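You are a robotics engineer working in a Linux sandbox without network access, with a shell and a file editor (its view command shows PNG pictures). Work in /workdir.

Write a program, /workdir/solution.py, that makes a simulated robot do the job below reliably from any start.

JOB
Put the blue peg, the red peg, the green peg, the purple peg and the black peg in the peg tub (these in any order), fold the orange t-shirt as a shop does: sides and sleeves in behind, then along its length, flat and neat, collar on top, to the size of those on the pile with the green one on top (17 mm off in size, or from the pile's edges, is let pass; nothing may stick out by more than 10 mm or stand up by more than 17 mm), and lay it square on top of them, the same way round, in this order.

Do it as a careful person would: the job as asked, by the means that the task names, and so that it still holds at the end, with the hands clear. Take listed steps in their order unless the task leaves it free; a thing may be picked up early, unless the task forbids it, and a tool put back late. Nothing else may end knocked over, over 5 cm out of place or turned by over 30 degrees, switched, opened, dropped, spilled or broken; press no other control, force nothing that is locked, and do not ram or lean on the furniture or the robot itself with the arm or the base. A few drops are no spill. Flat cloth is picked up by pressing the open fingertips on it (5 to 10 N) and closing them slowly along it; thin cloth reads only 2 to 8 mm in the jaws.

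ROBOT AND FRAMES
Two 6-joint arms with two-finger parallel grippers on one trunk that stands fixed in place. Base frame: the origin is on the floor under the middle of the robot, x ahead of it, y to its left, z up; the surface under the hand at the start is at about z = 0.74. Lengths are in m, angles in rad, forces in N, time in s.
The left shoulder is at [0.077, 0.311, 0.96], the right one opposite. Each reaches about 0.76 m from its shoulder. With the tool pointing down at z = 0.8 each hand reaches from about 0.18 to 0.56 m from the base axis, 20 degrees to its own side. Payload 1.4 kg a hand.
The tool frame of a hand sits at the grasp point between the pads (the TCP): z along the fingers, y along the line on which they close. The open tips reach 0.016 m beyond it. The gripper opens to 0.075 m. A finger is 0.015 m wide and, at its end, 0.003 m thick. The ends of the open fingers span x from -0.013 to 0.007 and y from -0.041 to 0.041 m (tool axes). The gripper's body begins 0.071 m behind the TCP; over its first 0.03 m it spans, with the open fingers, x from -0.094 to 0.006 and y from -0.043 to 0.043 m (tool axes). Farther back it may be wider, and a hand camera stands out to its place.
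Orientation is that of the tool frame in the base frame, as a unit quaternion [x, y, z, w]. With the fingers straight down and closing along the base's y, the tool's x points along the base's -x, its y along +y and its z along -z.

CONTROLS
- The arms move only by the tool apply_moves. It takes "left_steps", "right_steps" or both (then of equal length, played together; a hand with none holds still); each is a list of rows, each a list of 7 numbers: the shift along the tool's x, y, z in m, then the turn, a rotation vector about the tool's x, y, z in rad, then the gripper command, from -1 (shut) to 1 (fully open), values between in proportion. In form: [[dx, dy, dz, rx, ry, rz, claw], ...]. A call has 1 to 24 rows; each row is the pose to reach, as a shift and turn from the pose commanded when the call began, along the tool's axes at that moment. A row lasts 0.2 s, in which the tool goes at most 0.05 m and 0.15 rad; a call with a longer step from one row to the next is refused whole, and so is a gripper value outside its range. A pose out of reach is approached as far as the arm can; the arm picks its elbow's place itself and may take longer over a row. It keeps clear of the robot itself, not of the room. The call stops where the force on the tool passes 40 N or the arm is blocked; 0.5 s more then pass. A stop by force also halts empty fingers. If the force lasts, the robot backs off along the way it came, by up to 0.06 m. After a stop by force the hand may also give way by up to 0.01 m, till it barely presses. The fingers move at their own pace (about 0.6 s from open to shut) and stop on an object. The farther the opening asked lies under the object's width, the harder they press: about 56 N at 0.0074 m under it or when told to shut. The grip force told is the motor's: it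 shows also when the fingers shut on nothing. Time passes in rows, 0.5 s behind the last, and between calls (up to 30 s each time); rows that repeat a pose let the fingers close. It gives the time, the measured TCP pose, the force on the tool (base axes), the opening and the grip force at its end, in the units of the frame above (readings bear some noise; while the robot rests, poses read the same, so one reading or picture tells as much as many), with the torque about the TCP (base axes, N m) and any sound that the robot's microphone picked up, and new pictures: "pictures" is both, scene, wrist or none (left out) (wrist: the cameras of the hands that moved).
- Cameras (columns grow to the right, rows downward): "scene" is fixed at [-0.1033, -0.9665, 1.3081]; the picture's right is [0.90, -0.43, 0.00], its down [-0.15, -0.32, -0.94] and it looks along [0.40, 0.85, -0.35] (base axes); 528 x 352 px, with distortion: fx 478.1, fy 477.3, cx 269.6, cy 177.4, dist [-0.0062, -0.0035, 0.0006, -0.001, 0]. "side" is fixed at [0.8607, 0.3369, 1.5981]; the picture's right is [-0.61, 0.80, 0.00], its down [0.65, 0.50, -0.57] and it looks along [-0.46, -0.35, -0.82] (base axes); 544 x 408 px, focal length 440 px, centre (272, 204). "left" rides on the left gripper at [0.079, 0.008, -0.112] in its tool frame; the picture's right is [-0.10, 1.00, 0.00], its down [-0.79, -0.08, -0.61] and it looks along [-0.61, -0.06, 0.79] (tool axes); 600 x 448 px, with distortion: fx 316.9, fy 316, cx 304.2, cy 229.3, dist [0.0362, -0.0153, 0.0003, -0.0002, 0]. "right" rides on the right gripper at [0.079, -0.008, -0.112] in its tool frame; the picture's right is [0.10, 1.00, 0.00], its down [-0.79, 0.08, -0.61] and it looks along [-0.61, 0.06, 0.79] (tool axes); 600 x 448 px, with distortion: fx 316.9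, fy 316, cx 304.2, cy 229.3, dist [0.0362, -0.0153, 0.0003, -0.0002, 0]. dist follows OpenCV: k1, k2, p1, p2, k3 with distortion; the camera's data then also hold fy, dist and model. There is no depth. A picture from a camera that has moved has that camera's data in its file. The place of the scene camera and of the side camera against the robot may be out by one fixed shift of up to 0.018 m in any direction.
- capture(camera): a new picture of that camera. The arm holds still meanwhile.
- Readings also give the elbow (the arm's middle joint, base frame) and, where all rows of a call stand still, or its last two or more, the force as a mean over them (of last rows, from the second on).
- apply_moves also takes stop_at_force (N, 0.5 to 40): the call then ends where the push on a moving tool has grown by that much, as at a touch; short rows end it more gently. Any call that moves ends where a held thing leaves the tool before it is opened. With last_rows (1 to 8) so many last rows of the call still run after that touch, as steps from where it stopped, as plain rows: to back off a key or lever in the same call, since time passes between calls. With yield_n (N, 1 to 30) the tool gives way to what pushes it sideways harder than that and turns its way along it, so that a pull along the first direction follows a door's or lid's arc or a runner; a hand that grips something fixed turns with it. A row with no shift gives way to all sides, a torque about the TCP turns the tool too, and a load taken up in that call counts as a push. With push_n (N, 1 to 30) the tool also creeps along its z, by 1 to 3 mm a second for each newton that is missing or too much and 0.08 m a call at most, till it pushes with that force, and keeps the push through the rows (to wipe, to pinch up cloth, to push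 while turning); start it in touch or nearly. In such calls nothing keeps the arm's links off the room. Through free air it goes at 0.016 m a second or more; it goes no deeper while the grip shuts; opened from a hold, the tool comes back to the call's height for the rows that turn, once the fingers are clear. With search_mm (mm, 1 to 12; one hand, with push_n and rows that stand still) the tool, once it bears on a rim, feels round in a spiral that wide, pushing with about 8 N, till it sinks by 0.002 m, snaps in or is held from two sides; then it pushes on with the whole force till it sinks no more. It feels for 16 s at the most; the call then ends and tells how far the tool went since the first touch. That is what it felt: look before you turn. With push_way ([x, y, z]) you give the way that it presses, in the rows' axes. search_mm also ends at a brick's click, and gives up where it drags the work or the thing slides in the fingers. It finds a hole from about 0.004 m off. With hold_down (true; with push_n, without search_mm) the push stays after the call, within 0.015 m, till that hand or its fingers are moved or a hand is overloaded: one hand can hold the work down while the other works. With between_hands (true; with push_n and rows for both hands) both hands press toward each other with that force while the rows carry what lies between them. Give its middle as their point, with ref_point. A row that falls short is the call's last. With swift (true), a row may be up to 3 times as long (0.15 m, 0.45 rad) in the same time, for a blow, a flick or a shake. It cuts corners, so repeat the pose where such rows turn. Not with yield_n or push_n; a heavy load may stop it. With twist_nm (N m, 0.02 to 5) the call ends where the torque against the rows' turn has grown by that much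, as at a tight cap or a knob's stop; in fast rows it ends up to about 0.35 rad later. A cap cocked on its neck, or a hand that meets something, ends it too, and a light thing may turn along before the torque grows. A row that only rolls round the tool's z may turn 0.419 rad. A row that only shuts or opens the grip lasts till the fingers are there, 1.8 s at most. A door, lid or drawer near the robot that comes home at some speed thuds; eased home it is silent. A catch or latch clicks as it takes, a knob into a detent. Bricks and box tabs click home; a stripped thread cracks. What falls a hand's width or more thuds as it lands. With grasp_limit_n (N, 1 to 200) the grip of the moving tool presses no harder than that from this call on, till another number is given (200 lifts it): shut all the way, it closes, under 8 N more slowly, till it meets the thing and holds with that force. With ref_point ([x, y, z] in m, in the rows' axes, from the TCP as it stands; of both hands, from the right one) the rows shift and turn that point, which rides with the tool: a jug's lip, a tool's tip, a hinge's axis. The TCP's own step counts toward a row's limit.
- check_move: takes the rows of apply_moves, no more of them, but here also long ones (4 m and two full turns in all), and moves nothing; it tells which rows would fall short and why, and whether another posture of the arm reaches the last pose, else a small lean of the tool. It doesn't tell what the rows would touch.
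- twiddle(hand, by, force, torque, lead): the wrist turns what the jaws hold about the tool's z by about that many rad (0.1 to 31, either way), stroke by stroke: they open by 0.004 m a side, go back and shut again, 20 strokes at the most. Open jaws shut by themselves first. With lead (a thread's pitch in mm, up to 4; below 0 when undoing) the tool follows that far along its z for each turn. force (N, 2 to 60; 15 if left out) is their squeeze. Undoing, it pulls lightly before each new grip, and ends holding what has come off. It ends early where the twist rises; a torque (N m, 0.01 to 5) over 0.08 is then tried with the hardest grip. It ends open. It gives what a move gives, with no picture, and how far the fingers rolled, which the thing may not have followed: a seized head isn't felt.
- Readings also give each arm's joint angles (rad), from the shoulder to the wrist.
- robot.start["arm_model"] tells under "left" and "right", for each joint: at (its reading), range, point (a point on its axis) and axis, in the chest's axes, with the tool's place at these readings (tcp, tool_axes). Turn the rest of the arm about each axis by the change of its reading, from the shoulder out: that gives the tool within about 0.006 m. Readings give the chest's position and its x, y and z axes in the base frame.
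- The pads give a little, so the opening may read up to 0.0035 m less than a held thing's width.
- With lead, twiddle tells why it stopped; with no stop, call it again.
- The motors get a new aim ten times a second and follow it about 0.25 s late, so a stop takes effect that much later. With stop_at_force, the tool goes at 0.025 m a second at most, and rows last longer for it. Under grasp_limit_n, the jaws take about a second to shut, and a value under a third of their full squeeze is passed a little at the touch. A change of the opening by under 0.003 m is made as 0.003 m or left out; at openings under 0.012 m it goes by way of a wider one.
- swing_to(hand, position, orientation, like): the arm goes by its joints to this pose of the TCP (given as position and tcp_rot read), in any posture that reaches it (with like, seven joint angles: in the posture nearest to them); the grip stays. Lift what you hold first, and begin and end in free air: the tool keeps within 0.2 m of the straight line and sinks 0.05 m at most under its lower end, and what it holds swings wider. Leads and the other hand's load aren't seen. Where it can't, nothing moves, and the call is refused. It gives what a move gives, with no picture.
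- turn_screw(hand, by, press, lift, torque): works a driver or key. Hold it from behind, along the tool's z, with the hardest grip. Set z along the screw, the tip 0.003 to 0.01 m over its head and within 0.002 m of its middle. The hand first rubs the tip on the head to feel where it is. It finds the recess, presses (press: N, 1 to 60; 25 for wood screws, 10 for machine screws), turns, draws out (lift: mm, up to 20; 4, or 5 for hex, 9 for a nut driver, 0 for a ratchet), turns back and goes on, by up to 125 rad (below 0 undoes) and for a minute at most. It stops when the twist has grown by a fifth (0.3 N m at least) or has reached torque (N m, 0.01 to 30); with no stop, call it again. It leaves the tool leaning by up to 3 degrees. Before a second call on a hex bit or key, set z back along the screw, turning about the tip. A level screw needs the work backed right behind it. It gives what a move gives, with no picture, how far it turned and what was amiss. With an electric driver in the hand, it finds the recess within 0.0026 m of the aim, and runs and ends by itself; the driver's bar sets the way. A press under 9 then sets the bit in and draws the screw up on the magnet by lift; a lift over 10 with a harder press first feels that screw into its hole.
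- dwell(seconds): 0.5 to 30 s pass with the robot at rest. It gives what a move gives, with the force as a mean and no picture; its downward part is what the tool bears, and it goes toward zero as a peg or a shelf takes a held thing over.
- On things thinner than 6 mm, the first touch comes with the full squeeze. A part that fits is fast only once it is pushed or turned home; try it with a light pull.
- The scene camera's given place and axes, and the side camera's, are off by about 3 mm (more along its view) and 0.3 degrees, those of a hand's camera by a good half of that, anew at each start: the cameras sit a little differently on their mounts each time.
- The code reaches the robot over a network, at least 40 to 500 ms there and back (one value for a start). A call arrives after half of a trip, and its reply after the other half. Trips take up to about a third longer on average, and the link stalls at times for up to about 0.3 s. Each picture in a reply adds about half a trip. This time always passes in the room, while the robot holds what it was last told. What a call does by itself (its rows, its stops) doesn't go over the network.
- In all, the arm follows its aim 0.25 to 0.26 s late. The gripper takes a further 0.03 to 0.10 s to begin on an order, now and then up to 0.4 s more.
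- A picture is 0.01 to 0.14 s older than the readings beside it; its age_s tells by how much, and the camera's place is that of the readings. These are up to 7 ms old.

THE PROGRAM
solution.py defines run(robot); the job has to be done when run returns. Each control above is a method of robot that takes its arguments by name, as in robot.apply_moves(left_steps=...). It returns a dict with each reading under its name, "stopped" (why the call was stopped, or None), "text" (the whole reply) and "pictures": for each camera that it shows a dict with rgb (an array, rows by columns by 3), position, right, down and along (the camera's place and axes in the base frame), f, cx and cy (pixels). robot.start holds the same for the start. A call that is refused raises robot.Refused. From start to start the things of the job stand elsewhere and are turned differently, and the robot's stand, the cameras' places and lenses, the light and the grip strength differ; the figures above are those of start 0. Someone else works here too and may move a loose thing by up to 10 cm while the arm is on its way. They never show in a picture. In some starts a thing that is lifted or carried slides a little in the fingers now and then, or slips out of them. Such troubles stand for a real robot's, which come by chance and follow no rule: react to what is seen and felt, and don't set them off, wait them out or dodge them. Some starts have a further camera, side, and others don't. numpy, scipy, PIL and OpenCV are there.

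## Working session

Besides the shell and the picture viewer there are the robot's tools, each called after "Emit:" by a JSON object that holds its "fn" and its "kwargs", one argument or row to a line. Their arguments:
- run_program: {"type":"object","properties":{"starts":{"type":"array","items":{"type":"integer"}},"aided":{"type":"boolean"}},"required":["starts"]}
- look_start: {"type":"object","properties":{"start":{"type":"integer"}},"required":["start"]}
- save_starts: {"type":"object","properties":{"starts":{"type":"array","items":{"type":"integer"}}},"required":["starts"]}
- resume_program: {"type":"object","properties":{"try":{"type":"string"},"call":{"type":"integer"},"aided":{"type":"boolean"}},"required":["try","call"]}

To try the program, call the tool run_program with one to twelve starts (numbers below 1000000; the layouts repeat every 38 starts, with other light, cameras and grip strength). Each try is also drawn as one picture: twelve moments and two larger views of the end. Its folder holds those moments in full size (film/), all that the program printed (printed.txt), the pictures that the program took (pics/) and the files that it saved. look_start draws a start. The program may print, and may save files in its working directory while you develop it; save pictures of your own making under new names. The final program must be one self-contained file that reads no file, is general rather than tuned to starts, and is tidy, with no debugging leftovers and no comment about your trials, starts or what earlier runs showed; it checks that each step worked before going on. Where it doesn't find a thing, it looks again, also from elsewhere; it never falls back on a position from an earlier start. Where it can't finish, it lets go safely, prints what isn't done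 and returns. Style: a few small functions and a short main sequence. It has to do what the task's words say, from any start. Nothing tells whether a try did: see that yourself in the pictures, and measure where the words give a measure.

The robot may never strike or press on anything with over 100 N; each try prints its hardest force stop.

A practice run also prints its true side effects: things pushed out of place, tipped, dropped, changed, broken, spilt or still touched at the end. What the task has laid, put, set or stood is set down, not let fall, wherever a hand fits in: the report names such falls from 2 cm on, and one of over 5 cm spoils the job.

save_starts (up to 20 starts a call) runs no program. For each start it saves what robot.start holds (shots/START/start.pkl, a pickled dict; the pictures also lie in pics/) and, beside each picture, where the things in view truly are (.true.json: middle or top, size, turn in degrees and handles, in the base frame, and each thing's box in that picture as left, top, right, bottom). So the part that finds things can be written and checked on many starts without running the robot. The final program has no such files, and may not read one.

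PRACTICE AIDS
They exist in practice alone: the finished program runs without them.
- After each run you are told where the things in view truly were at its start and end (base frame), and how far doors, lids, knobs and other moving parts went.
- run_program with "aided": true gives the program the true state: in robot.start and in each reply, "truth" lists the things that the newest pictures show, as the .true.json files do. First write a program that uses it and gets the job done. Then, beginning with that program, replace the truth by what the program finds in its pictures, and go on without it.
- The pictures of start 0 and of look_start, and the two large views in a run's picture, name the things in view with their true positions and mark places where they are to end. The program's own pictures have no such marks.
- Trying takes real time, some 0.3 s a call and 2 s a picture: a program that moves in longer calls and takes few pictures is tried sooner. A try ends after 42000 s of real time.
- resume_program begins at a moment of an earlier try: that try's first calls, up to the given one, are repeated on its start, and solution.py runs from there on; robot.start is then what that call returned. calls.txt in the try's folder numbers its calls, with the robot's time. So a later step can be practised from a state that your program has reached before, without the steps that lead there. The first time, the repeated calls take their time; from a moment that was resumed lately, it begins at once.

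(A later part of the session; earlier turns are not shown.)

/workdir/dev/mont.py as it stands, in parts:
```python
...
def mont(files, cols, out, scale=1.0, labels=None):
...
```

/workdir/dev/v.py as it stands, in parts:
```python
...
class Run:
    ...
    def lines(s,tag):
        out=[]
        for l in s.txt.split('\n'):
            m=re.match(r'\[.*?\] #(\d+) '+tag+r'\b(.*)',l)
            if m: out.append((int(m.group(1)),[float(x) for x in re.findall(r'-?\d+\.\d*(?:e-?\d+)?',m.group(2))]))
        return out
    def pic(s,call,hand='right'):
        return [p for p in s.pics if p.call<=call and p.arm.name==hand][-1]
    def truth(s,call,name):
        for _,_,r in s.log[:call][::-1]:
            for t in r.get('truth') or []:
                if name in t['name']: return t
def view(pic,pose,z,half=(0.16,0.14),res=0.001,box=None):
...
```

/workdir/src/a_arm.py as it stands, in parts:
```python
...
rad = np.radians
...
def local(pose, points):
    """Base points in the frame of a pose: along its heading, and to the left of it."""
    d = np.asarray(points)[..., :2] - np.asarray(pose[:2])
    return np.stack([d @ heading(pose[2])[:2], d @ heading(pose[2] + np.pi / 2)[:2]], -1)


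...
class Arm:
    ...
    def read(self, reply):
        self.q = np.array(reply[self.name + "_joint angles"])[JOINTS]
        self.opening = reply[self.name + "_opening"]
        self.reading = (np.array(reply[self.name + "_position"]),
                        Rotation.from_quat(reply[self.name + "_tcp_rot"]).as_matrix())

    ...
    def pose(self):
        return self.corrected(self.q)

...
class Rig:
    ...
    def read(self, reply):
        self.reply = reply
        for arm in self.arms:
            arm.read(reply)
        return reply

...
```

```bash
cd /workdir; ls runs | cut -d_ -f1 | uniq -c | tr '\n' ' '; echo; sed -n '/^def stack/,$p' old/016/c_cloth.py; for d in runs/016_*; do echo == $d; sed -n '/LAID/,$p' $d/dev.txt | cut -c1-200 | head -12; done
```

```text
      1 003       1 004       6 005       9 006      12 007      12 008       1 009       1 010       1 011       1 012      12 013       1 014       1 015      12 016      12 017       1 018      12 019      12 020 
def stack(rig, packet, edge):
    """Brings the pile within reach of both hands, lays the folded shirt over onto it, and slides it back."""
    turned, near = work_places(rig, edge)
    packet = move_to(rig, lambda guess: see_packet(rig, guess, TABLE)[0], see_packet(rig, packet, TABLE)[0], turned, TABLE + 0.015, 0.02)
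    home = pile = find_pile(rig, [rig.obstacles["pile"][0]])
    see, top = lambda guess: find_pile(rig, [guess, home]), PILE_TOP
    try:
        pile = move_to(rig, see, pile, near, top, 0.018)
        note(rig, "probe", probe(rig, pile))
        save(rig, "near", packet=packet, pile=pile, home=home)
        aim, z = np.r_[placed(pile, (0, 0.003))[:2], pile[2]], TABLE
        for attempt in range(3):
            packet, size = lay_on_pile(rig, packet, z, aim)
            see, top, z = lambda guess: see_packet(rig, guess, PILE_TOP)[0], PILE_TOP + 0.018, PILE_TOP
            u, v = np.abs(local(aim, packet))
            note(rig, "LAID", local(aim, packet), np.degrees(packet[2] - aim[2]), size)
            if max(u, v + 0.1 * abs(packet[2] - aim[2])) < P.get("good", 0.008) + 0.002 * attempt:
                break
    finally:
        put_down(rig)
        rig.park(rig.left)
        move_to(rig, see, see(pile), home, top, 0.027)
== runs/016_start38
[562.8|5881] #333 LAID [-0.0078  0.0181] 7.1419 [0.2414 0.1995]
[563.9|5886] #335 packet [ 0.3701 -0.211   0.1338] [0.2409 0.2   ] fit [0.2342 0.1954] 0.0021 TRUE [0.369, -0.214]  top 0.818
[570.3|5907] #338 grip right [-0.1047 -0.0756] offset [0.0142 0.0098 0.    ]
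[574.3|5919] #340 grip left [-0.119   0.0766] offset [ 0.0161 -0.006   0.    ]
[579.5|6104] #345 touch err [-2.9  2.2  8.6] tilt 26 Fz 22.6 open 0.0376 grip 0.1
[579.5|6109] #346 touch err [ 1.2 -3.   8.8] tilt 26 Fz 9.1 open 0.0379 grip 0.1
[581.7|6239] #348 shut err [-5.4  1.5  7.9] tilt 27 Fz 14.1 open 0.0061 grip 23.1
[581.7|6244] #349 shut err [-6.5 -3.5  9.5] tilt 25 Fz 7.4 open 0.0066 grip 21.9
[585.8|6402] #351 carried True err [-2.   4.5 -8.3] tilt 35 Fz -2.8 open 0.0043 grip 56.7
[585.8|6405] #352 carried True err [ 5.2 -4.4  6.2] tilt 37 Fz -4.3 open 0.0065 grip 20.5
[589.5|6531] #354 carried True err [ -2.3   6.9 -11.9] tilt 32 Fz 0.9 open 0.0043 grip 56.1
[589.5|6533] #355 carried True err [ 1.4 -2.7  1.3] tilt 56 Fz -4.0 open 0.0063 grip 20.6
== runs/016_start39
[608.9|6243] #345 LAID [-0.0097  0.0032] 5.9185 [0.2382 0.2132]
[610.0|6247] #347 packet [ 0.3823 -0.2167  0.1124] [0.2363 0.2116] fit [0.2177 0.1894] 0.0023 TRUE [0.375, -0.217]  top 0.814
[615.9|6265] #349 grip right [-0.1139 -0.0693] offset [0.0028 0.0025 0.    ]
[619.3|6277] #351 grip left [-0.1123  0.0751] offset [ 0.0035 -0.0198  0.    ]
[624.9|6410] #356 touch err [-2.4 -0.4  8.6] tilt 25 Fz 20.9 open 0.0448 grip 0.0
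[624.9|6415] #357 touch err [ 0.4 -2.   9.1] tilt 26 Fz 9.4 open 0.0445 grip 0.1
[627.4|6569] #359 shut err [-14.7  -8.6   8. ] tilt 24 Fz 18.0 open 0.0065 grip 23.9
[627.4|6575] #360 shut err [-12.9 -11.4   8.7] tilt 27 Fz 5.2 open 0.0065 grip 27.8
[631.7|6769] #362 carried True err [-0.9 -2.  -4.1] tilt 35 Fz -2.4 open 0.0061 grip 23.7
[631.7|6772] #363 carried True err [ 2.5 -2.6  3. ] tilt 41 Fz -3.5 open 0.0065 grip 27.8
[635.5|6892] #365 carried True err [-2.2  0.8 -1.4] tilt 32 Fz -2.7 open 0.0061 grip 23.4
[635.5|6896] #366 carried True err [-3.1 -2.8 -0.9] tilt 52 Fz 2.0 open 0.0065 grip 27.8
== runs/016_start48
[533.5|5725] #282 LAID [-0.0187  0.0103] 0.7997 [0.2426 0.2015]
[534.7|5730] #284 packet [ 0.3753 -0.251   0.0549] [0.2424 0.2809] fit [0.2736 0.2192] 0.0027 TRUE [0.364, -0.216]  top 0.815
[536.2|5736] #286 packet [ 0.3736 -0.2132 -0.0061] [0.2433 0.202 ] fit [0.2202 0.1939] 0.0012 TRUE [0.364, -0.216]  top 0.815
[537.7|5742] #288 packet [ 0.3754 -0.2493  0.0529] [0.2423 0.2786] fit [0.2689 0.2195] 0.0027 TRUE [0.364, -0.216]  top 0.815
[544.8|5767] #291 grip right [-0.1202 -0.0324] offset [ 0.0117 -0.0031  0.    ]
[548.8|5782] #293 grip left [-0.1125  0.1115] offset [-0.0042 -0.0123  0.    ]
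[555.3|5992] #298 touch err [-14.9  -1.5   4.1] tilt 26 Fz 18.6 open 0.0443 grip 0.1
[555.3|6005] #299 touch err [-3.6  9.5  2. ] tilt 23 Fz 7.0 open 0.0445 grip 0.0
[558.3|6131] #301 shut err [-10.4  -0.7  -5.6] tilt 26 Fz 0.4 open 0.0 grip 45.5
[558.3|6141] #302 shut err [ -7.9  14.4 -14.1] tilt 22 Fz 1.2 open 0.0 grip 45.3
[560.9|6219] #304 RETRY the shirt could not be pinched
[571.5|6251] #308 packet [ 0.3903 -0.246   0.0082] [0.2143 0.2739] fit [0.2686 0.2038] 0.0012 TRUE [0.368, -0.216]  top 0.811
== runs/016_start49
[586.3|5548] #325 LAID [-0.0112  0.0024] 3.0394 [0.2529 0.2086]
[587.2|5553] #327 packet [ 0.3795 -0.2209 -0.0822] [0.2529 0.2078] fit [0.2376 0.1907] 0.0018 TRUE [0.37, -0.224]  top 0.816
[593.7|5572] #330 grip right [-0.1262 -0.0691] offset [ 0.0089 -0.0041  0.    ]
[597.1|5584] #332 grip left [-0.1228  0.0776] offset [ 0.0051 -0.0115  0.    ]
[602.6|5718] #337 touch err [-19.3   3.8  -6.5] tilt 25 Fz 1.5 open 0.0445 grip 0.1
[602.6|5724] #338 touch err [-1.9 -0.7  0.7] tilt 25 Fz 6.6 open 0.0445 grip 0.1
[605.0|5833] #340 shut err [-13.1   2.4  -7.9] tilt 25 Fz 1.0 open 0.0 grip 38.6
[605.0|5837] #341 shut err [ -9.8  10.6 -11.6] tilt 23 Fz -0.2 open 0.0 grip 39.5
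[607.1|5902] #343 RETRY the shirt could not be pinched
[617.3|5930] #347 packet [ 0.3913 -0.2258 -0.0584] [0.2254 0.2133] fit [0.2093 0.2055] 0.0015 TRUE [0.371, -0.225]  top 0.813
[624.0|5948] #350 grip right [-0.1101 -0.0701] offset [-0.0032 -0.0015  0.    ]
[627.6|5959] #352 grip left [-0.1062  0.0815] offset [-0.007  -0.0067  0.    ]
== runs/016_start55
[689.9|6916] #310 LAID [-0.0085  0.0047] -8.7116 [0.2452 0.2083]
[692.1|6924] #312 packet [ 0.3782 -0.233  -0.2307] [0.2559 0.2088] fit [0.2388 0.1936] 0.0019 TRUE [0.371, -0.23]  top 0.814
[700.1|6946] #315 grip right [-0.127  -0.0624] offset [0.0131 0.0032 0.    ]
[700.1|6946] #315 RETRY an edge of the shirt is not where it should be
[708.2|6965] #318 packet [ 0.3776 -0.2354 -0.2388] [0.2552 0.2082] fit [0.238  0.1928] 0.0017 TRUE [0.371, -0.23]  top 0.814
[716.0|6988] #321 grip right [-0.1271 -0.0616] offset [0.0098 0.0052 0.    ]
[716.0|6988] #321 RETRY an edge of the shirt is not where it should be
[723.8|7007] #324 packet [ 0.3775 -0.2357 -0.2353] [0.2556 0.2082] fit [0.2384 0.1926] 0.0018 TRUE [0.371, -0.23]  top 0.814
[731.9|7026] #327 grip right [-0.127  -0.0617] offset [0.0107 0.006  0.    ]
[738.6|7041] #329 packet [ 0.3801 -0.2283 -0.3849] [0.2451 0.2082] fit [0.2285 0.1924] 0.0019 TRUE [0.371, -0.23]  top 0.814
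[748.1|7082] #333 touch err [-7.  -3.4 -8.7] tilt 1 Fz 4.6 open 0.0749 grip 0.1
[758.8|7439] #335 lag err [-6.3 17.6 -8.1] tilt 12 Fz 4.5 open 0.0746 grip 0.0
== runs/016_start59
== runs/016_start62
[628.1|6253] #337 LAID [-0.0066  0.0096] -1.3439 [0.2364 0.2102]
[629.4|6258] #339 packet [ 0.3983 -0.2091 -0.0059] [0.2368 0.2099] fit [0.2194 0.1929] 0.0023 TRUE [0.391, -0.211]  top 0.816
[636.2|6281] #342 grip right [-0.1133 -0.0721] offset [ 0.0138 -0.0063  0.    ]
[639.9|6292] #344 grip left [-0.1083  0.077 ] offset [ 0.0123 -0.0096  0.    ]
[645.9|6440] #349 touch err [-5.6 -0.5  2.7] tilt 25 Fz 15.4 open 0.0375 grip 0.0
[645.9|6450] #350 touch err [ 0.4 -2.9  4.2] tilt 26 Fz 13.2 open 0.0379 grip 0.0
[649.1|6602] #352 shut err [-5.9  0.   3.9] tilt 26 Fz 12.3 open 0.0056 grip 44.4
[649.1|6613] #353 shut err [-5.   1.   4.5] tilt 24 Fz 7.2 open 0.0045 grip 58.5
[654.0|6847] #355 carried True err [-0.3  2.4 -7.4] tilt 34 Fz -2.8 open 0.0055 grip 43.8
[654.0|6854] #356 carried True err [ 4.  -6.   3.8] tilt 41 Fz -4.3 open 0.0043 grip 58.6
[658.0|6960] #358 carried True err [-3.8  7.8 -4.7] tilt 31 Fz -2.7 open 0.0055 grip 43.7
[658.0|6965] #359 carried True err [ 1.  -2.5  1.5] tilt 56 Fz -2.0 open 0.0043 grip 58.6
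== runs/016_start63
[654.6|6323] #342 LAID [-0.0209 -0.0016] -4.0985 [0.2519 0.2112]
[655.8|6327] #344 packet [ 0.3607 -0.224  -0.2519] [0.2507 0.2102] fit [0.2351 0.1978] 0.0015 TRUE [0.348, -0.226]  top 0.815
[662.8|6345] #347 grip right [-0.121 -0.082] offset [0.008  0.0019 0.    ]
[662.8|6345] #347 RETRY an edge of the shirt is not where it should be
[669.6|6363] #350 packet [ 0.358  -0.2243 -0.2503] [0.2507 0.2097] fit [0.2349 0.1974] 0.0016 TRUE [0.348, -0.226]  top 0.815
[676.5|6386] #353 grip right [-0.121 -0.082] offset [0.0106 0.0031 0.    ]
[676.5|6386] #353 RETRY an edge of the shirt is not where it should be
[683.6|6403] #356 packet [ 0.3583 -0.2246 -0.2506] [0.2509 0.2097] fit [0.2347 0.1973] 0.0016 TRUE [0.348, -0.226]  top 0.815
[690.4|6420] #359 grip right [-0.1207 -0.0822] offset [0.0103 0.0036 0.    ]
[696.3|6435] #361 packet [ 0.3571 -0.2244 -0.2635] [0.2523 0.2109] fit [0.2338 0.1986] 0.0019 TRUE [0.348, -0.226]  top 0.815
[709.1|6498] #368 touch err [-4.7 -2.9 -8.1] tilt 1 Fz 4.4 open 0.0748 grip 0.0
[718.2|6931] #370 lag err [-4.1 13.5 -9.7] tilt 3 Fz 4.1 open 0.0748 grip 0.1
== runs/016_start65
[510.1|5145] #296 LAID [-0.0084  0.0001] -3.9363 [0.2594 0.2114]
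[511.1|5148] #298 packet [ 0.385  -0.2236 -0.0624] [0.2588 0.2126] fit [0.2424 0.1935] 0.0017 TRUE [0.37, -0.217]  top 0.820
[517.4|5164] #301 grip right [-0.1282 -0.0738] offset [0.0141 0.0165 0.    ]
[521.0|5173] #303 grip left [-0.1245  0.0766] offset [0.0015 0.0026 0.    ]
[526.2|5356] #308 touch err [-9.7 -7.6  7.6] tilt 23 Fz 32.8 open 0.0442 grip 0.1
[526.2|5364] #309 touch err [-6.1 11.8 -6.5] tilt 23 Fz 4.5 open 0.0446 grip 0.1
[528.6|5486] #311 shut err [-12.2  -5.8  -8.5] tilt 23 Fz 0.7 open 0.0 grip 43.8
[528.6|5491] #312 shut err [ -7.2  12.7 -11.4] tilt 22 Fz 0.2 open 0.0 grip 43.8
[530.6|5567] #314 RETRY the shirt could not be pinched
[540.2|5596] #318 packet [ 0.3973 -0.2197  0.1715] [0.2419 0.2251] fit [0.2232 0.2057] 0.0022 TRUE [0.371, -0.214]  top 0.810
[546.8|5618] #321 grip right [-0.1147 -0.0617] offset [-0.0109 -0.003   0.    ]
[550.6|5632] #323 grip left [-0.1196  0.0847] offset [-0.0051  0.0106  0.    ]
== runs/016_start71
[520.8|5977] #284 LAID [-0.0133  0.0015] -1.5027 [0.258  0.2058]
[522.0|5981] #286 packet [ 0.3696 -0.2277 -0.1877] [0.2569 0.2071] fit [0.2418 0.1886] 0.0017 TRUE [0.359, -0.223]  top 0.828
[528.7|6002] #289 grip right [-0.1059 -0.0668] offset [0.0047 0.0225 0.    ]
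[534.5|6019] #291 grip left [-0.1268  0.0776] offset [-0.0008 -0.0126  0.    ]
[540.5|6236] #296 touch err [-12.3   2.2   1.9] tilt 25 Fz 27.6 open 0.0368 grip 0.1
[540.5|6245] #297 touch err [ -6.9   8.5 -14. ] tilt 23 Fz 0.7 open 0.038 grip 0.0
[543.1|6325] #299 shut err [-15.8   1.5  -9.2] tilt 25 Fz 1.1 open 0.0016 grip 50.7
[543.1|6332] #300 shut err [ -6.8   7.1 -11.3] tilt 23 Fz 1.2 open 0.0 grip 38.5
[545.5|6398] #302 RETRY the shirt could not be pinched
[556.5|6430] #305 packet [ 0.3776 -0.2176 -0.1317] [0.2357 0.2058] fit [0.2201 0.1982] 0.002 TRUE [0.362, -0.213]  top 0.820
[563.2|6448] #308 grip right [-0.094 -0.067] offset [-0.0111  0.0164  0.    ]
[566.8|6461] #310 grip left [-0.108  0.075] offset [-0.0128 -0.0022  0.    ]
== runs/016_start72
[487.0|5354] #285 LAID [-0.0115 -0.0008] 6.4834 [0.2506 0.2093]
[488.1|5358] #287 packet [ 0.3871 -0.2229  0.1247] [0.2504 0.2096] fit [0.2356 0.1895] 0.0016 TRUE [0.379, -0.224]  top 0.815
[494.6|5378] #290 grip right [-0.1223 -0.0674] offset [0.0096 0.01   0.    ]
[498.5|5393] #292 grip left [-0.1245  0.0784] offset [ 0.0067 -0.0138  0.    ]
[503.7|5603] #297 touch err [-12.8  -3.7   6.9] tilt 25 Fz 23.9 open 0.0377 grip 0.0
[503.7|5607] #298 touch err [-14.4   9.7 -20.6] tilt 22 Fz 1.5 open 0.0377 grip 0.0
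[505.8|5699] #300 shut err [-10.8  -0.2  -7.4] tilt 25 Fz 0.9 open 0.0 grip 44.0
[505.8|5702] #301 shut err [-11.3  14.6 -22.1] tilt 21 Fz 0.5 open 0.0 grip 42.5
[507.7|5770] #303 RETRY the shirt could not be pinched
[518.0|5803] #307 packet [ 0.3886 -0.2139  0.2451] [0.2209 0.2201] fit [0.2033 0.2077] 0.0025 TRUE [0.372, -0.219]  top 0.813
[524.5|5823] #310 grip right [-0.1013 -0.0691] offset [0.0024 0.005  0.    ]
[528.4|5835] #312 grip left [-0.0978  0.0792] offset [-0.0109 -0.0124  0.    ]
== runs/016_start73
[559.2|5577] #308 LAID [-0.007  -0.0001] 3.8452 [0.2525 0.2239]
[560.2|5582] #310 packet [ 0.4017 -0.2259  0.0701] [0.2524 0.2237] fit [0.2359 0.2168] 0.0017 TRUE [0.398, -0.22]  top 0.816
[567.7|5637] #314 touch err [ -1.3  -0.2 -11.2] tilt 1 Fz 4.2 open 0.075 grip 0.0
[575.6|6103] #316 lag err [ -8.   15.4 -11.6] tilt 12 Fz 3.8 open 0.0748 grip 0.0
[577.0|6179] #317 dragged [-0.0015  0.001   0.0116] err [ -6.5  14.5 -11.5] tilt 12 Fz 4.2 open 0.0748 grip 0.1
[582.0|6249] #320 packet [ 0.5199 -0.5705  0.0274] [0.2368 0.2233] fit [0.2213 0.2177] 0.0019 TRUE [0.513, -0.567]  top 0.822
[586.4|6260] FINISHED
```

```bash
cd /workdir; cat > dev/q1.py <<'E'
exec(open('/workdir/dev/v.py').read())
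F=[];L=[]
for d in sorted(glob.glob('/workdir/runs/016*'))+['/workdir/runs/020_start184']:
    r=Run(d.split('/')[-1]); Ld=r.lines('LAID')
    if not Ld: continue
    D=[c for c,_ in r.lines('dragged') if c>Ld[-1][0]]
    if not D: continue
    P=r.lines('packet')
    a=[x for x in P if x[0]<D[0]][-1]; b=[x for x in P if x[0]>D[0]]
    if not b: continue
    b=b[0]
    s=r.name
    for c,v in (a,b):
        T={n:r.truth(c,n+' t-shirt') for n in('cream','green','orange')}
        g=T['green']; pose=np.r_[g['centre'][:2],rad(g['yaw']+90)]
        s+=' | o-g %s top %.3f size %s'%((local(pose,np.array(T['orange']['centre'][:2]))*1e3).round(),T['orange']['top_z'],v[3:5])
        F.append(view(r.pic(c),np.r_[v[:2],pose[2]],0.796,box=np.array([0.229,0.189]))); L.append(r.name)
    print(s)
mont(F,6,'/workdir/dev/a.png',1.0,L)
E
python dev/q1.py
```

```text
016_39 | o-g [-11.  -3.] top 0.817 size [0.2257, 0.2209] | o-g [ 11. -90.] top 0.821 size [0.1644, 0.0137]
016_48 | o-g [-68.  13.] top 0.813 size [0.2159, 0.2053] | o-g [-69.   9.] top 0.810 size [0.2241, 0.2276]
016_49 | o-g [-61.  -5.] top 0.810 size [0.2194, 0.2171] | o-g [-67. -14.] top 0.816 size [0.2242, 0.1559]
016_55 | o-g [-17.   4.] top 0.814 size [0.2451, 0.2082] | o-g [-16.   0.] top 0.818 size [0.2354, 0.212]
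016_62 | o-g [2. 1.] top 0.828 size [0.2153, 0.2112] | o-g [ 3. -2.] top 0.828 size [0.2146, 0.2095]
016_63 | o-g [-33.  -2.] top 0.815 size [0.2523, 0.2109] | o-g [-32.  -6.] top 0.813 size [0.2436, 0.2122]
016_65 | o-g [-56.   5.] top 0.809 size [0.2376, 0.2268] | o-g [-57.   3.] top 0.808 size [0.2437, 0.231]
016_71 | o-g [-52.   8.] top 0.817 size [0.2381, 0.2092] | o-g [-53.   2.] top 0.818 size [0.2479, 0.2164]
016_72 | o-g [-71. -17.] top 0.814 size [0.2172, 0.2174] | o-g [-71. -20.] top 0.814 size [0.2331, 0.2152]
016_73 | o-g [-10.  11.] top 0.816 size [0.2524, 0.2237] | o-g [-7.  4.] top 0.822 size [0.2368, 0.2233]
020_184 | o-g [ 6. -8.] top 0.814 size [0.4043, 0.1843] | o-g [12. -8.] top 0.817 size [0.2159, 0.1807]
```

View /workdir/dev/a.png

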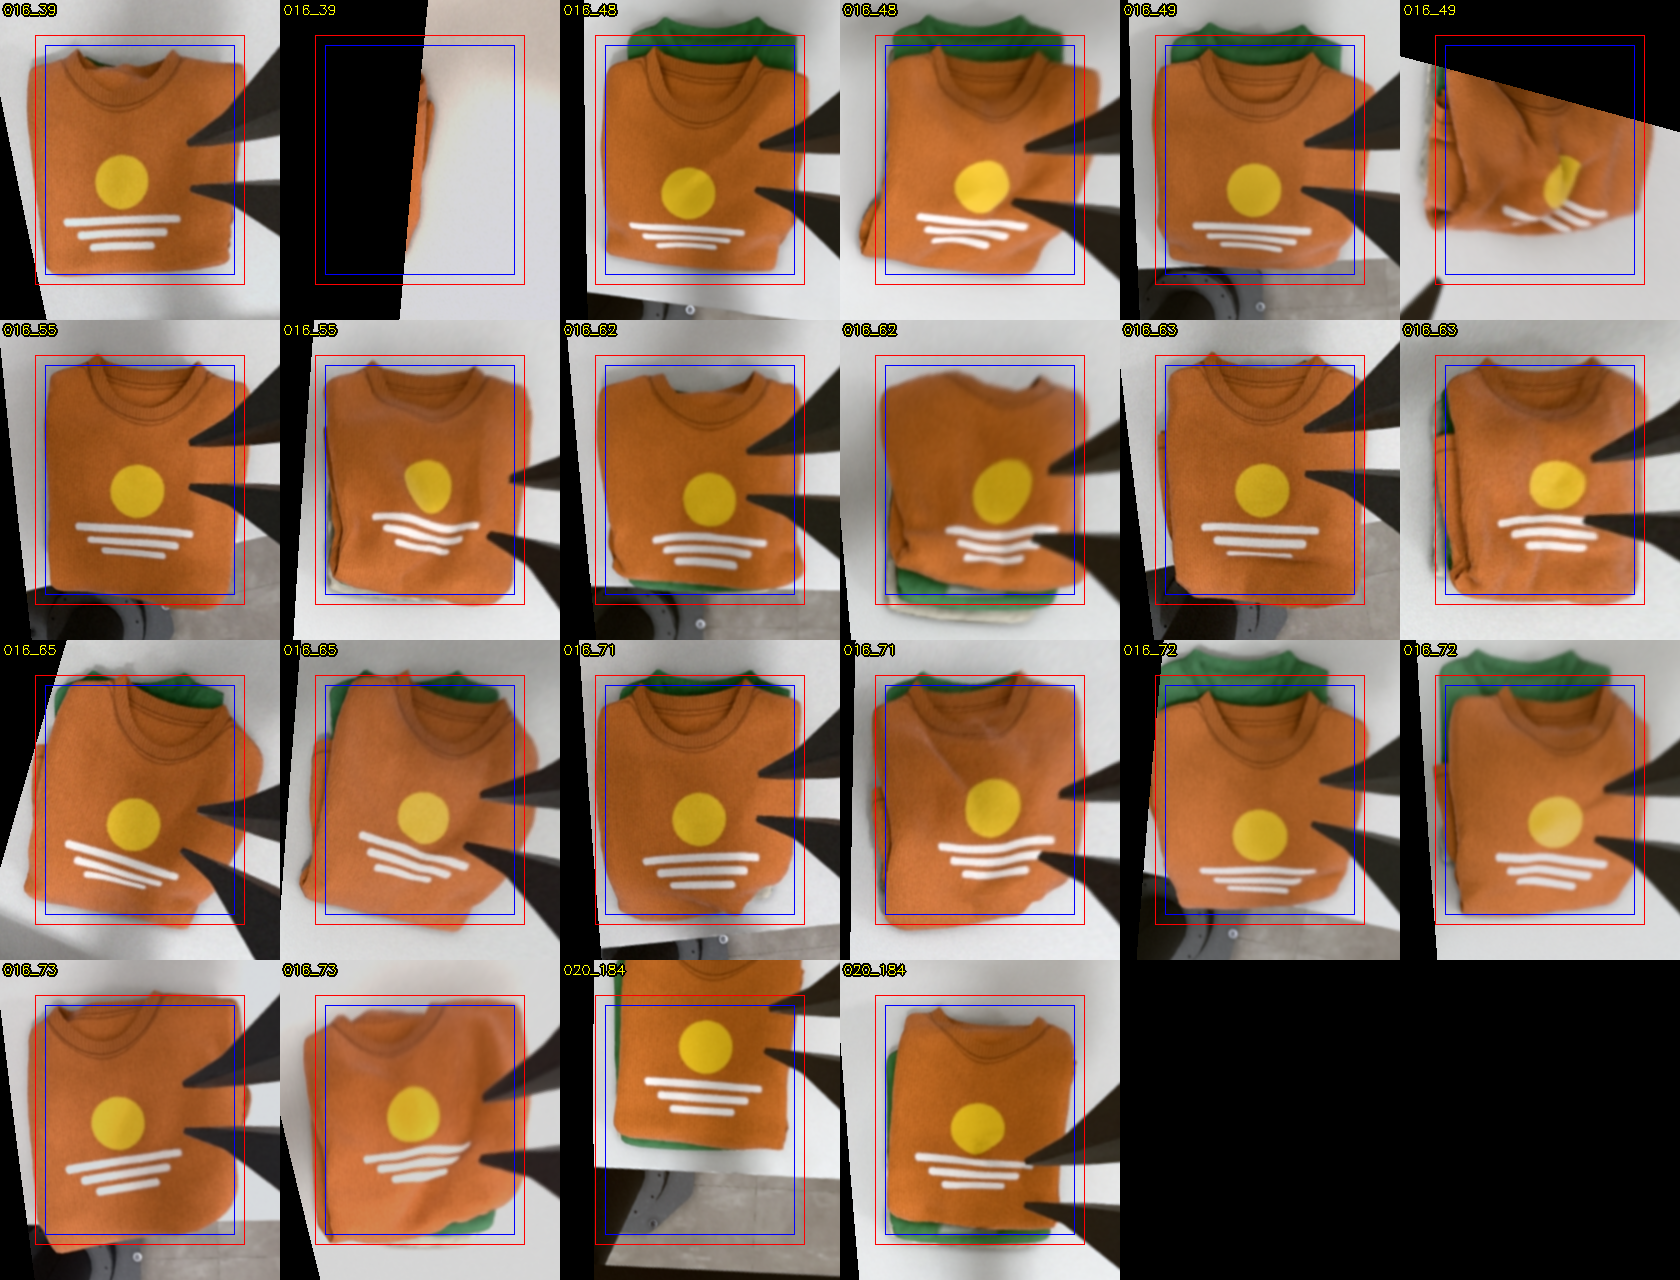

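```bash
cd /workdir; for s in 166 171 172 178 181 183; do echo == $s; sed -n '1,/LAID/p' runs/020_start$s/dev.txt | grep -B3 -A2 -E "STOPPED|RETRY|SHORT" | cut -c1-170 ; done
```

```text
== 166
[118.0| 364] #68 tub [0.5876 0.1835 0.1347] [0.5875 0.1832 0.1338] err [ 3.9 -0.3  2.2] tilt 9 Fz -2.7 open 0.0203 grip 57.8
[123.7| 388] #73 down [0.5843 0.1686 0.764 ] err [-1.9  0.9  5.6] tilt 15 Fz 2.0 open 0.0203 grip 57.8
[128.6| 404] #76 green [0.284  0.1935 2.8306] [0.2804 0.1905 2.812 ]
[133.2| 417] SHORT 79  row 3 (row 3: the arm would meet the robot's body; short by 0.004 m and 0.0 rad)
[134.0| 419] #80 grip err [ 0.7 -0.4 -0.1] tilt 5 Fz 0.1 open 0.0458 grip 0.0
[138.4| 440] #83 tub [0.5875 0.1832 0.1338] None err [ 5.9 -1.1  1. ] tilt 8 Fz -1.5 open 0.0212 grip 58.0
--
[337.9|2422] #186 strip [0.0667 0.0733 0.0748 0.0724 0.0713] [0.0911 0.0892 0.0837 0.0848 0.0937] length [0.0009 0.4433]
[340.9|2430] #188 grip right [-0.0005 -0.055 ] offset [0.0006 0.0121 0.    ]
[344.7|2439] #190 grip left [0.0086 0.06  ] offset [-0.002  -0.0168  0.    ]
[350.3|2628] STOPPED 195 stopped in row 4 (right hand): the force on the tool passed its limit at 44 N (the reading
[350.3|2636] #195 touch err [0. 0. 0.] tilt 22 Fz 10.3 open 0.0339 grip 0.1
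[350.3|2641] #196 touch err [0. 0. 0.] tilt 24 Fz 3.8 open 0.0333 grip 0.1
[351.9|2706] STOPPED 198 stopped in row 3 (right hand): the force on the tool passed its limit at 51 N (the reading
[351.9|2714] #198 shut err [0. 0. 0.] tilt 23 Fz 10.7 open 0.0226 grip 0.1
[351.9|2719] #199 shut err [0. 0. 0.] tilt 24 Fz 4.4 open 0.0174 grip 1.4
[353.9|2799] #201 RETRY the shirt could not be pinched
[372.6|2867] #208 shirt [ 0.248  -0.1966 -0.0043] [-0.0037 -0.0024  0.0031] top 0.770
[372.6|2867] #208 strip [0.0688 0.0741 0.0742 0.0727 0.0721] [0.0951 0.0914 0.0866 0.0867 0.0948] length [0.0018 0.4424]
--
[379.8|2891] #212 grip left [0.013  0.0635] offset [-0.0018 -0.0131  0.    ]
[385.4|3032] #217 touch err [-5.5 -6.9  5.6] tilt 23 Fz 33.0 open 0.0342 grip 0.3
[385.4|3037] #218 touch err [-2.9  6.2  8.3] tilt 25 Fz 15.2 open 0.0339 grip 0.0
[386.5|3070] STOPPED 220 stopped in row 2 (right hand): the force on the tool passed its limit at 50 N (the reading
[386.5|3074] #220 shut err [0. 0. 0.] tilt 23 Fz 7.2 open 0.0281 grip 0.0
[386.5|3077] #221 shut err [0. 0. 0.] tilt 25 Fz 5.2 open 0.0238 grip 1.1
[388.5|3129] #223 RETRY the shirt could not be pinched
[407.2|3180] #230 shirt [ 0.2448 -0.1927 -0.0199] [-0.0069  0.0015 -0.0125] top 0.769
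[407.2|3180] #230 strip [0.0727 0.0745 0.0743 0.073  0.072 ] [0.0925 0.0914 0.088  0.0879 0.0964] length [0.0014 0.4433]
== 171
[156.4| 540] #81 tub [0.664  0.112  3.0788] [0.6623 0.1069 3.0634] err [7.2 1.9 5.1] tilt 19 Fz -2.6 open 0.021 grip 55.7
[161.0| 560] #83 down [0.6643 0.1217 0.764 ] err [2.8 1.2 4.7] tilt 31 Fz 1.6 open 0.021 grip 55.2
[166.9| 582] #86 green [0.3099 0.039  0.4299] [0.3013 0.0412 0.4423]
[173.2| 599] SHORT 90  row 1 (row 1: the arm would meet the robot's body; short by 0.006 m and 0.0 rad)
[174.2| 601] #91 grip err [ 0.  -1.6  0.3] tilt 15 Fz -0.3 open 0.0459 grip 0.0
[187.2| 645] #97 green [0.3075 0.0419 0.4221] [0.3027 0.0428 0.4484]
[192.4| 661] SHORT 100  row 1 (row 1: the arm would meet the robot's body; short by 0.011 m and 0.017 rad)
[193.3| 664] #101 grip err [ 0. -0. -0.] tilt 16 Fz 0.1 open 0.0459 grip 0.0
[206.0| 706] #107 green [0.3072 0.0419 0.4321] [0.3027 0.0428 0.4474]
--
[279.2| 982] #143 touch err [-1.2  0.8  1.3] tilt 4 Fz 10.0 open 0.0342 grip 0.1
[281.4|1043] #144 shut err [-0.9 -4.2  2.7] tilt 3 Fz 5.6 open 0.0033 grip 8.0
[283.8|1110] #145 laid err [-4.9  0.3  0.8] tilt 14 Fz 3.2 open 0.003 grip 6.4
[289.8|1181] #148 RETRY a corner of the shirt is not where it should be
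[299.8|1207] #152 shirt [ 0.3205 -0.2811  0.0684] [-0.0065 -0.0119  0.0328] top 0.768
[304.0|1218] #154 corner -1 [0.3444 0.2615] line 0.085 off [ 0.0259 -0.0068]
[310.3|1351] #159 touch err [-6.   3.7  8.4] tilt 24 Fz 11.4 open 0.0339 grip 0.0
[312.5|1427] #160 shut err [-4.7 -3.9 10.3] tilt 25 Fz 6.3 open 0.0021 grip 55.0
[317.1|1653] #161 laid err [ 4.9  4.1 13.1] tilt 26 Fz 2.4 open 0.0018 grip 55.1
[319.4|1778] STOPPED 162 stopped in row 6 (right hand): the force on the tool passed its limit at 40 N (the reading
[331.9|1961] #168 shirt [ 0.2971 -0.2908  0.12  ] [-0.0234 -0.0096  0.0516] top 0.769
[331.9|1961] #168 slide [0. 0. 0.] edge 0.246 room 0.0417 0.0417 far -0.0275 -0.0275
--
[336.4|1975] #170 corner 1 [0.3444 0.2615] line 0.0806 off [ 0.0117 -0.0057]
[343.9|2120] #176 touch err [ 0.3 -0.6  5.2] tilt 31 Fz 2.8 open 0.0342 grip 0.2
[346.3|2234] #177 shut err [ 3.1 11.6 14.3] tilt 32 Fz 8.0 open 0.0012 grip 55.0
[348.6|2345] #178 RETRY the shirt could not be pinched
[349.6|2377] STOPPED 179 stopped in row 1 (right hand): the force on the tool passed its limit at 40 N (the reading
[355.8|2413] #184 shirt [ 0.2948 -0.2907  0.1387] [-0.0024  0.0001  0.0188] top 0.769
[360.2|2423] #186 corner 1 [0.3444 0.2615] line 0.0806 off [-0.0154 -0.0033]
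== 172
[219.7| 762] #122 shirt [ 0.2601 -0.1962  0.0121] [-0.0019  0.0011  0.0031] top 0.748
[228.3| 789] #125 slide [0. 0. 0.] edge 0.2351 room 0.0446 0.0446 far -0.0014 -0.0014
[232.3| 803] #127 corner -1 [0.    0.166] line 0.084 off [ 0.004  -0.0027]
[236.0| 846] STOPPED 130 stopped in row 3 (right hand): the force on the tool passed its limit at 40 N (the reading
[237.7| 914] #132 touch err [ 0.1 -0.5  0.2] tilt 4 Fz 1.5 open 0.0346 grip 0.0
[239.7| 983] #133 shut err [-1.9 -2.2  2.2] tilt 3 Fz 7.6 open 0.0034 grip 13.2
== 178
[157.3| 533] #85 green [ 0.2629 -0.0405  3.1043] [ 0.262  -0.039   3.1118]
[164.0| 553] #88 grip err [-1.2 -0.1 -1.3] tilt 1 Fz 2.9 open 0.0209 grip 59.5
[168.1| 575] #91 tub [0.5462 0.0773 2.6699] None err [3.8 0.6 3.4] tilt 12 Fz -0.2 open 0.0207 grip 58.0
[178.5| 623] STOPPED 96 stopped in row 11 (left hand): the arm was blocked; the commanded pose is now the measured
[180.4| 631] #98 down [0.5559 0.0897 0.777 ] err [ 0.9  0.9 -1.7] tilt 21 Fz 0.7 open 0.0207 grip 58.1
[182.9| 643] #101 tub [0.5497 0.0761 2.664 ] [0.5521 0.0743 2.68  ] err [ -1.9  -0.1 -13.1] tilt 10 Fz -2.0 open 0.0207 grip 57.8
--
[286.1|1049] #152 corner -1 [0.    0.166] line 0.084 off [0.0056 0.0029]
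[292.7|1091] #157 touch err [-8.   7.4 -3.5] tilt 5 Fz 6.6 open 0.0344 grip 0.1
[294.9|1157] #158 shut err [-4.3  6.1 -2.3] tilt 5 Fz 4.1 open 0.0029 grip 8.6
[297.0|1226] SHORT 159  row 7 (row 7: the arm would meet the robot's body; short by 0.005 m and 0.0 rad)
[298.9|1275] #161 laid err [-1.6  2.  -1.5] tilt 14 Fz 1.4 open 0.0029 grip 8.4
[304.9|1344] #164 corner -1 [0.3444 0.2615] line 0.085 off [-0.0141  0.0108]
--
[429.7|3078] #229 touch err [ 1.  -0.7  2.5] tilt 26 Fz 13.2 open 0.0346 grip 0.0
[432.6|3167] #231 shut err [-9.6  3.2 -1.8] tilt 26 Fz 9.2 open 0.002 grip 58.5
[432.6|3176] #232 shut err [-0.3 -6.   3.9] tilt 27 Fz 9.0 open 0.0041 grip 13.8
[435.4|3262] #234 RETRY the shirt could not be pinched
[451.8|3306] #240 shirt [ 0.2578 -0.2208 -0.002 ] [-0.002  -0.0167  0.0375] top 0.767
[451.8|3306] #240 strip [0.0861 0.0837 0.0798 0.0779 0.082 ] [0.0859 0.0883 0.0884 0.0869 0.0841] length [0.003  0.4473]
== 181
[296.2|1967] #167 grip left [0.0032 0.0548] offset [-0.0109 -0.01    0.    ]
[301.9|2136] #172 touch err [-12.8  -6.6   1.5] tilt 23 Fz 28.0 open 0.0337 grip 0.1
[301.9|2143] #173 touch err [-2.   8.2  4.4] tilt 24 Fz 12.0 open 0.034 grip 0.0
[303.1|2188] STOPPED 175 stopped in row 2 (right hand): the force on the tool passed its limit at 44 N (the reading
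[303.1|2198] #175 shut err [0. 0. 0.] tilt 23 Fz 8.1 open 0.0241 grip 0.2
[303.1|2206] #176 shut err [0. 0. 0.] tilt 24 Fz 3.1 open 0.0234 grip 1.0
[305.8|2282] #178 RETRY the shirt could not be pinched
[320.7|2320] #184 shirt [ 0.2518 -0.1966 -0.0271] [-0.0025 -0.0014  0.0109] top 0.778
[320.7|2320] #184 strip [0.0715 0.073  0.0723 0.0712 0.0726] [0.0807 0.0846 0.0876 0.0913 0.0934] length [0.0049 0.4463]
== 183
[355.1|2615] #179 touch err [-0.4 -2.1  3.1] tilt 26 Fz 8.8 open 0.0343 grip 0.5
[358.1|2740] #181 shut err [-20.    3.2  -0.4] tilt 28 Fz 9.0 open 0.002 grip 6.4
[358.1|2755] #182 shut err [-2.1 -8.5  4.6] tilt 27 Fz 7.8 open 0.0044 grip 15.7
[361.0|2860] #184 RETRY the shirt could not be pinched
[381.8|2936] #191 shirt [ 0.2553 -0.216  -0.0253] [-0.0009 -0.0182  0.025 ] top 0.769
[381.8|2936] #191 strip [0.0911 0.0896 0.0815 0.0802 0.0825] [0.0731 0.0792 0.0819 0.0843 0.0866] length [0.0028 0.4468]
```

```bash
cd /workdir; sed -n '/^def sticking_out/,/^def centred/p' src/c_cloth.py; cat dev/p12.py; cat dev/p2.py; cat dev/p8.py
```

```text
def sticking_out(outline, side, lines):
    """What is left to fold on one side, as (where it lies, which corner of the open shirt it is, if known)."""
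    points = outline * [1, side]
    out = points[points[:, 1] > np.interp(points[:, 0], ALONG, lines) + 0.03]
    sleeve = out[out[:, 0] > 0.2]
    if len(out) < 15:
        return []
    if (np.linalg.norm(out - HALF[0], axis=1) < 0.015).any() and (sleeve[:, 1] > 0.22).any():
        return [(HALF[0], HALF[0]), ((0.295, 0.245), HALF[3])]
    tip = sleeve[sleeve[:, 1].argmax()] if len(sleeve) > 15 else out[(out @ [-0.4, 1]).argmax()]
    return [(tip, HALF[0] if tip[0] < 0.07 else HALF[3] if tip[1] > 0.2 else None)]


def fold_side(rig, shirt, outline, side, edge):
    """Folds one side and its sleeve in, then whatever still sticks out; the second side makes up the width."""
    lines, sleeves = np.array(LINES), [(0.32, 0.25), (0.32, 0.25 * side)]
    known = RIM_POINTS[RIM_POINTS[:, 1] > -0.04] if side < 0 else outline[outline[:, 1] < 0.06]
    moved = bring_near(rig, shirt, outline, edge, lambda shift: max(rig.right.span(p + shift) for p in placed(shirt, sleeves)) - 0.63)
    if moved is not None:
        shirt, outline = see_shirt(rig, moved, known)
    if side > 0:
        off = np.array([edge_at(outline, 0.07, -1), edge_at(outline, 0.31, -1)]) - lines + [0, 0.003]
        lines -= np.clip(0.65 * off, -0.015, 0.012)
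        note(rig, "right edge off", off)
    for attempt in range(7):
        jobs = sticking_out(outline, side, lines)
        if not jobs:
            return shirt, outline
        try:
            for job in jobs:
                fold_corner(rig, shirt, side, *job, lines, 0.0015 if attempt < 2 else 0.0008)
        except Failed as e:
            note(rig, "RETRY", e)
        shirt, outline = see_shirt(rig, shirt, known)
    raise Failed("a side of the shirt would not stay folded in")


def centred(shirt, outline):
exec(open('/workdir/dev/v.py').read())
rows={}
for d in sorted(glob.glob('/workdir/runs/'+sys.argv[1])):
    r=Run(d.split('/')[-1]); L=r.txt.split('\n'); kind=None; n=0; pk=False
    for i,l in enumerate(L):
        m=re.match(r'\[.*?\] #(\d+) (\w+)(.*)',l)
        if not m: continue
        c,tag,rest=int(m.group(1)),m.group(2),m.group(3); v=[float(x) for x in re.findall(r'-?\d+\.\d*(?:e-?\d+)?',rest)]
        if tag=='packet': pk=True
        if tag=='corner': kind='hemcorner' if v[0]<0.1 else 'sleeve'; n=0
        if tag=='grip' and 'offset' in rest: kind='fold' if pk else 'hem'; n=0
        if tag in('slide','packet','pile'): kind='drag '+tag
        if kind and tag=='touch':
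            hand='left' if kind in('hem','fold') and n%2 else 'right'; n+=1
            a=r.arms[hand]; x=[x for _,_,x in r.log[:c] if 'left_opening' in x][-1]; q=np.array(x[hand+'_joint angles'])[JOINTS]; p,R=a.corrected(q); J=a.chain(q)[2]
            rows.setdefault(kind+' '+hand,[]).append([a.span(p),1/(J**2/STIFFNESS).sum()/1e3,*v[:4]])
for k,R in rows.items():
    A=np.array(R); print(k,len(R),'span kz ex ey ez F')
    for lo,hi in((0,.23),(.23,.27),(.27,.33),(.33,.42),(.42,1)):
        B=A[(A[:,0]>=lo)&(A[:,0]<hi)]
        if len(B): print('  ',len(B),B.mean(0).round(2),'sd',B.std(0).round(1)[2:],'F',B[:,-1].min(),B[:,-1].max())
exec(open('/workdir/dev/v.py').read())
F=[];L=[]
for d in sorted(glob.glob('/workdir/runs/'+sys.argv[1])):
    r=Run(d.split('/')[-1]); c=r.lines('pile')[0][0]; pic=r.pic(c,'left'); tub=[t for _,_,x in r.log[:c] for t in x.get('truth') or [] if 'tub' in t['name'] and 'centre' in t][-1]
    if tub is None: tub=[t for t in r.st['truth'] if 'tub' in t['name'] and 'centre' in t][0]
    t0=[t for _,_,x in r.log for t in x.get('truth') or [] if 'tub' in t['name'] and 'centre' in t][0]
    pose=np.r_[tub['centre'][:2],rad(tub.get('yaw',0))]
    print(r.name,'tub moved',((np.array(tub['centre'][:2])-t0['centre'][:2])*1e3).round(),'turn',round(tub.get('yaw',0)-t0.get('yaw',0)),[ (col[:3],*(local(pose,r.truth(c,col+' peg')['centre'])*1e3).round().astype(int).tolist(),int((r.truth(c,col+' peg')['centre'][2]-TABLE)*1e3)) for col in ('blue','red','green','purple','black')])
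    F.append(view(pic,pose,0.78,half=(0.11,0.11),res=0.0008)); L.append(r.name)
mont(F,6,'/workdir/dev/a.png',1,L)
exec(open('/workdir/dev/v.py').read())
F=[];L=[]
for d in sys.argv[1:]:
    r=Run(d); c,b=r.lines('base')[-1]; sh=[(k,v) for k,v in r.lines('shirt') if k<c][-1]; P=r.lines('packet')[0]
    pose=np.r_[placed(sh[1][:3],(0.23,0))[:2],sh[1][2]]
    pics=[p for p in r.pics if p.call<=sh[0]][-2:]
    F+=[view(pics[0],pose,0.744,half=(0.27,0.16),res=0.0012),view(pics[1],pose,0.744,half=(0.27,0.16),res=0.0012),view(r.pic(c),pose,0.744,half=(0.27,0.16),res=0.0012),view(r.pic(P[0]),pose,0.75,half=(0.27,0.16),res=0.0012)]
    L+=[r.name,'strip','base %.2f'%b[2],'packet']
mont(F,8,'/workdir/dev/a.png',0.9,L)
```

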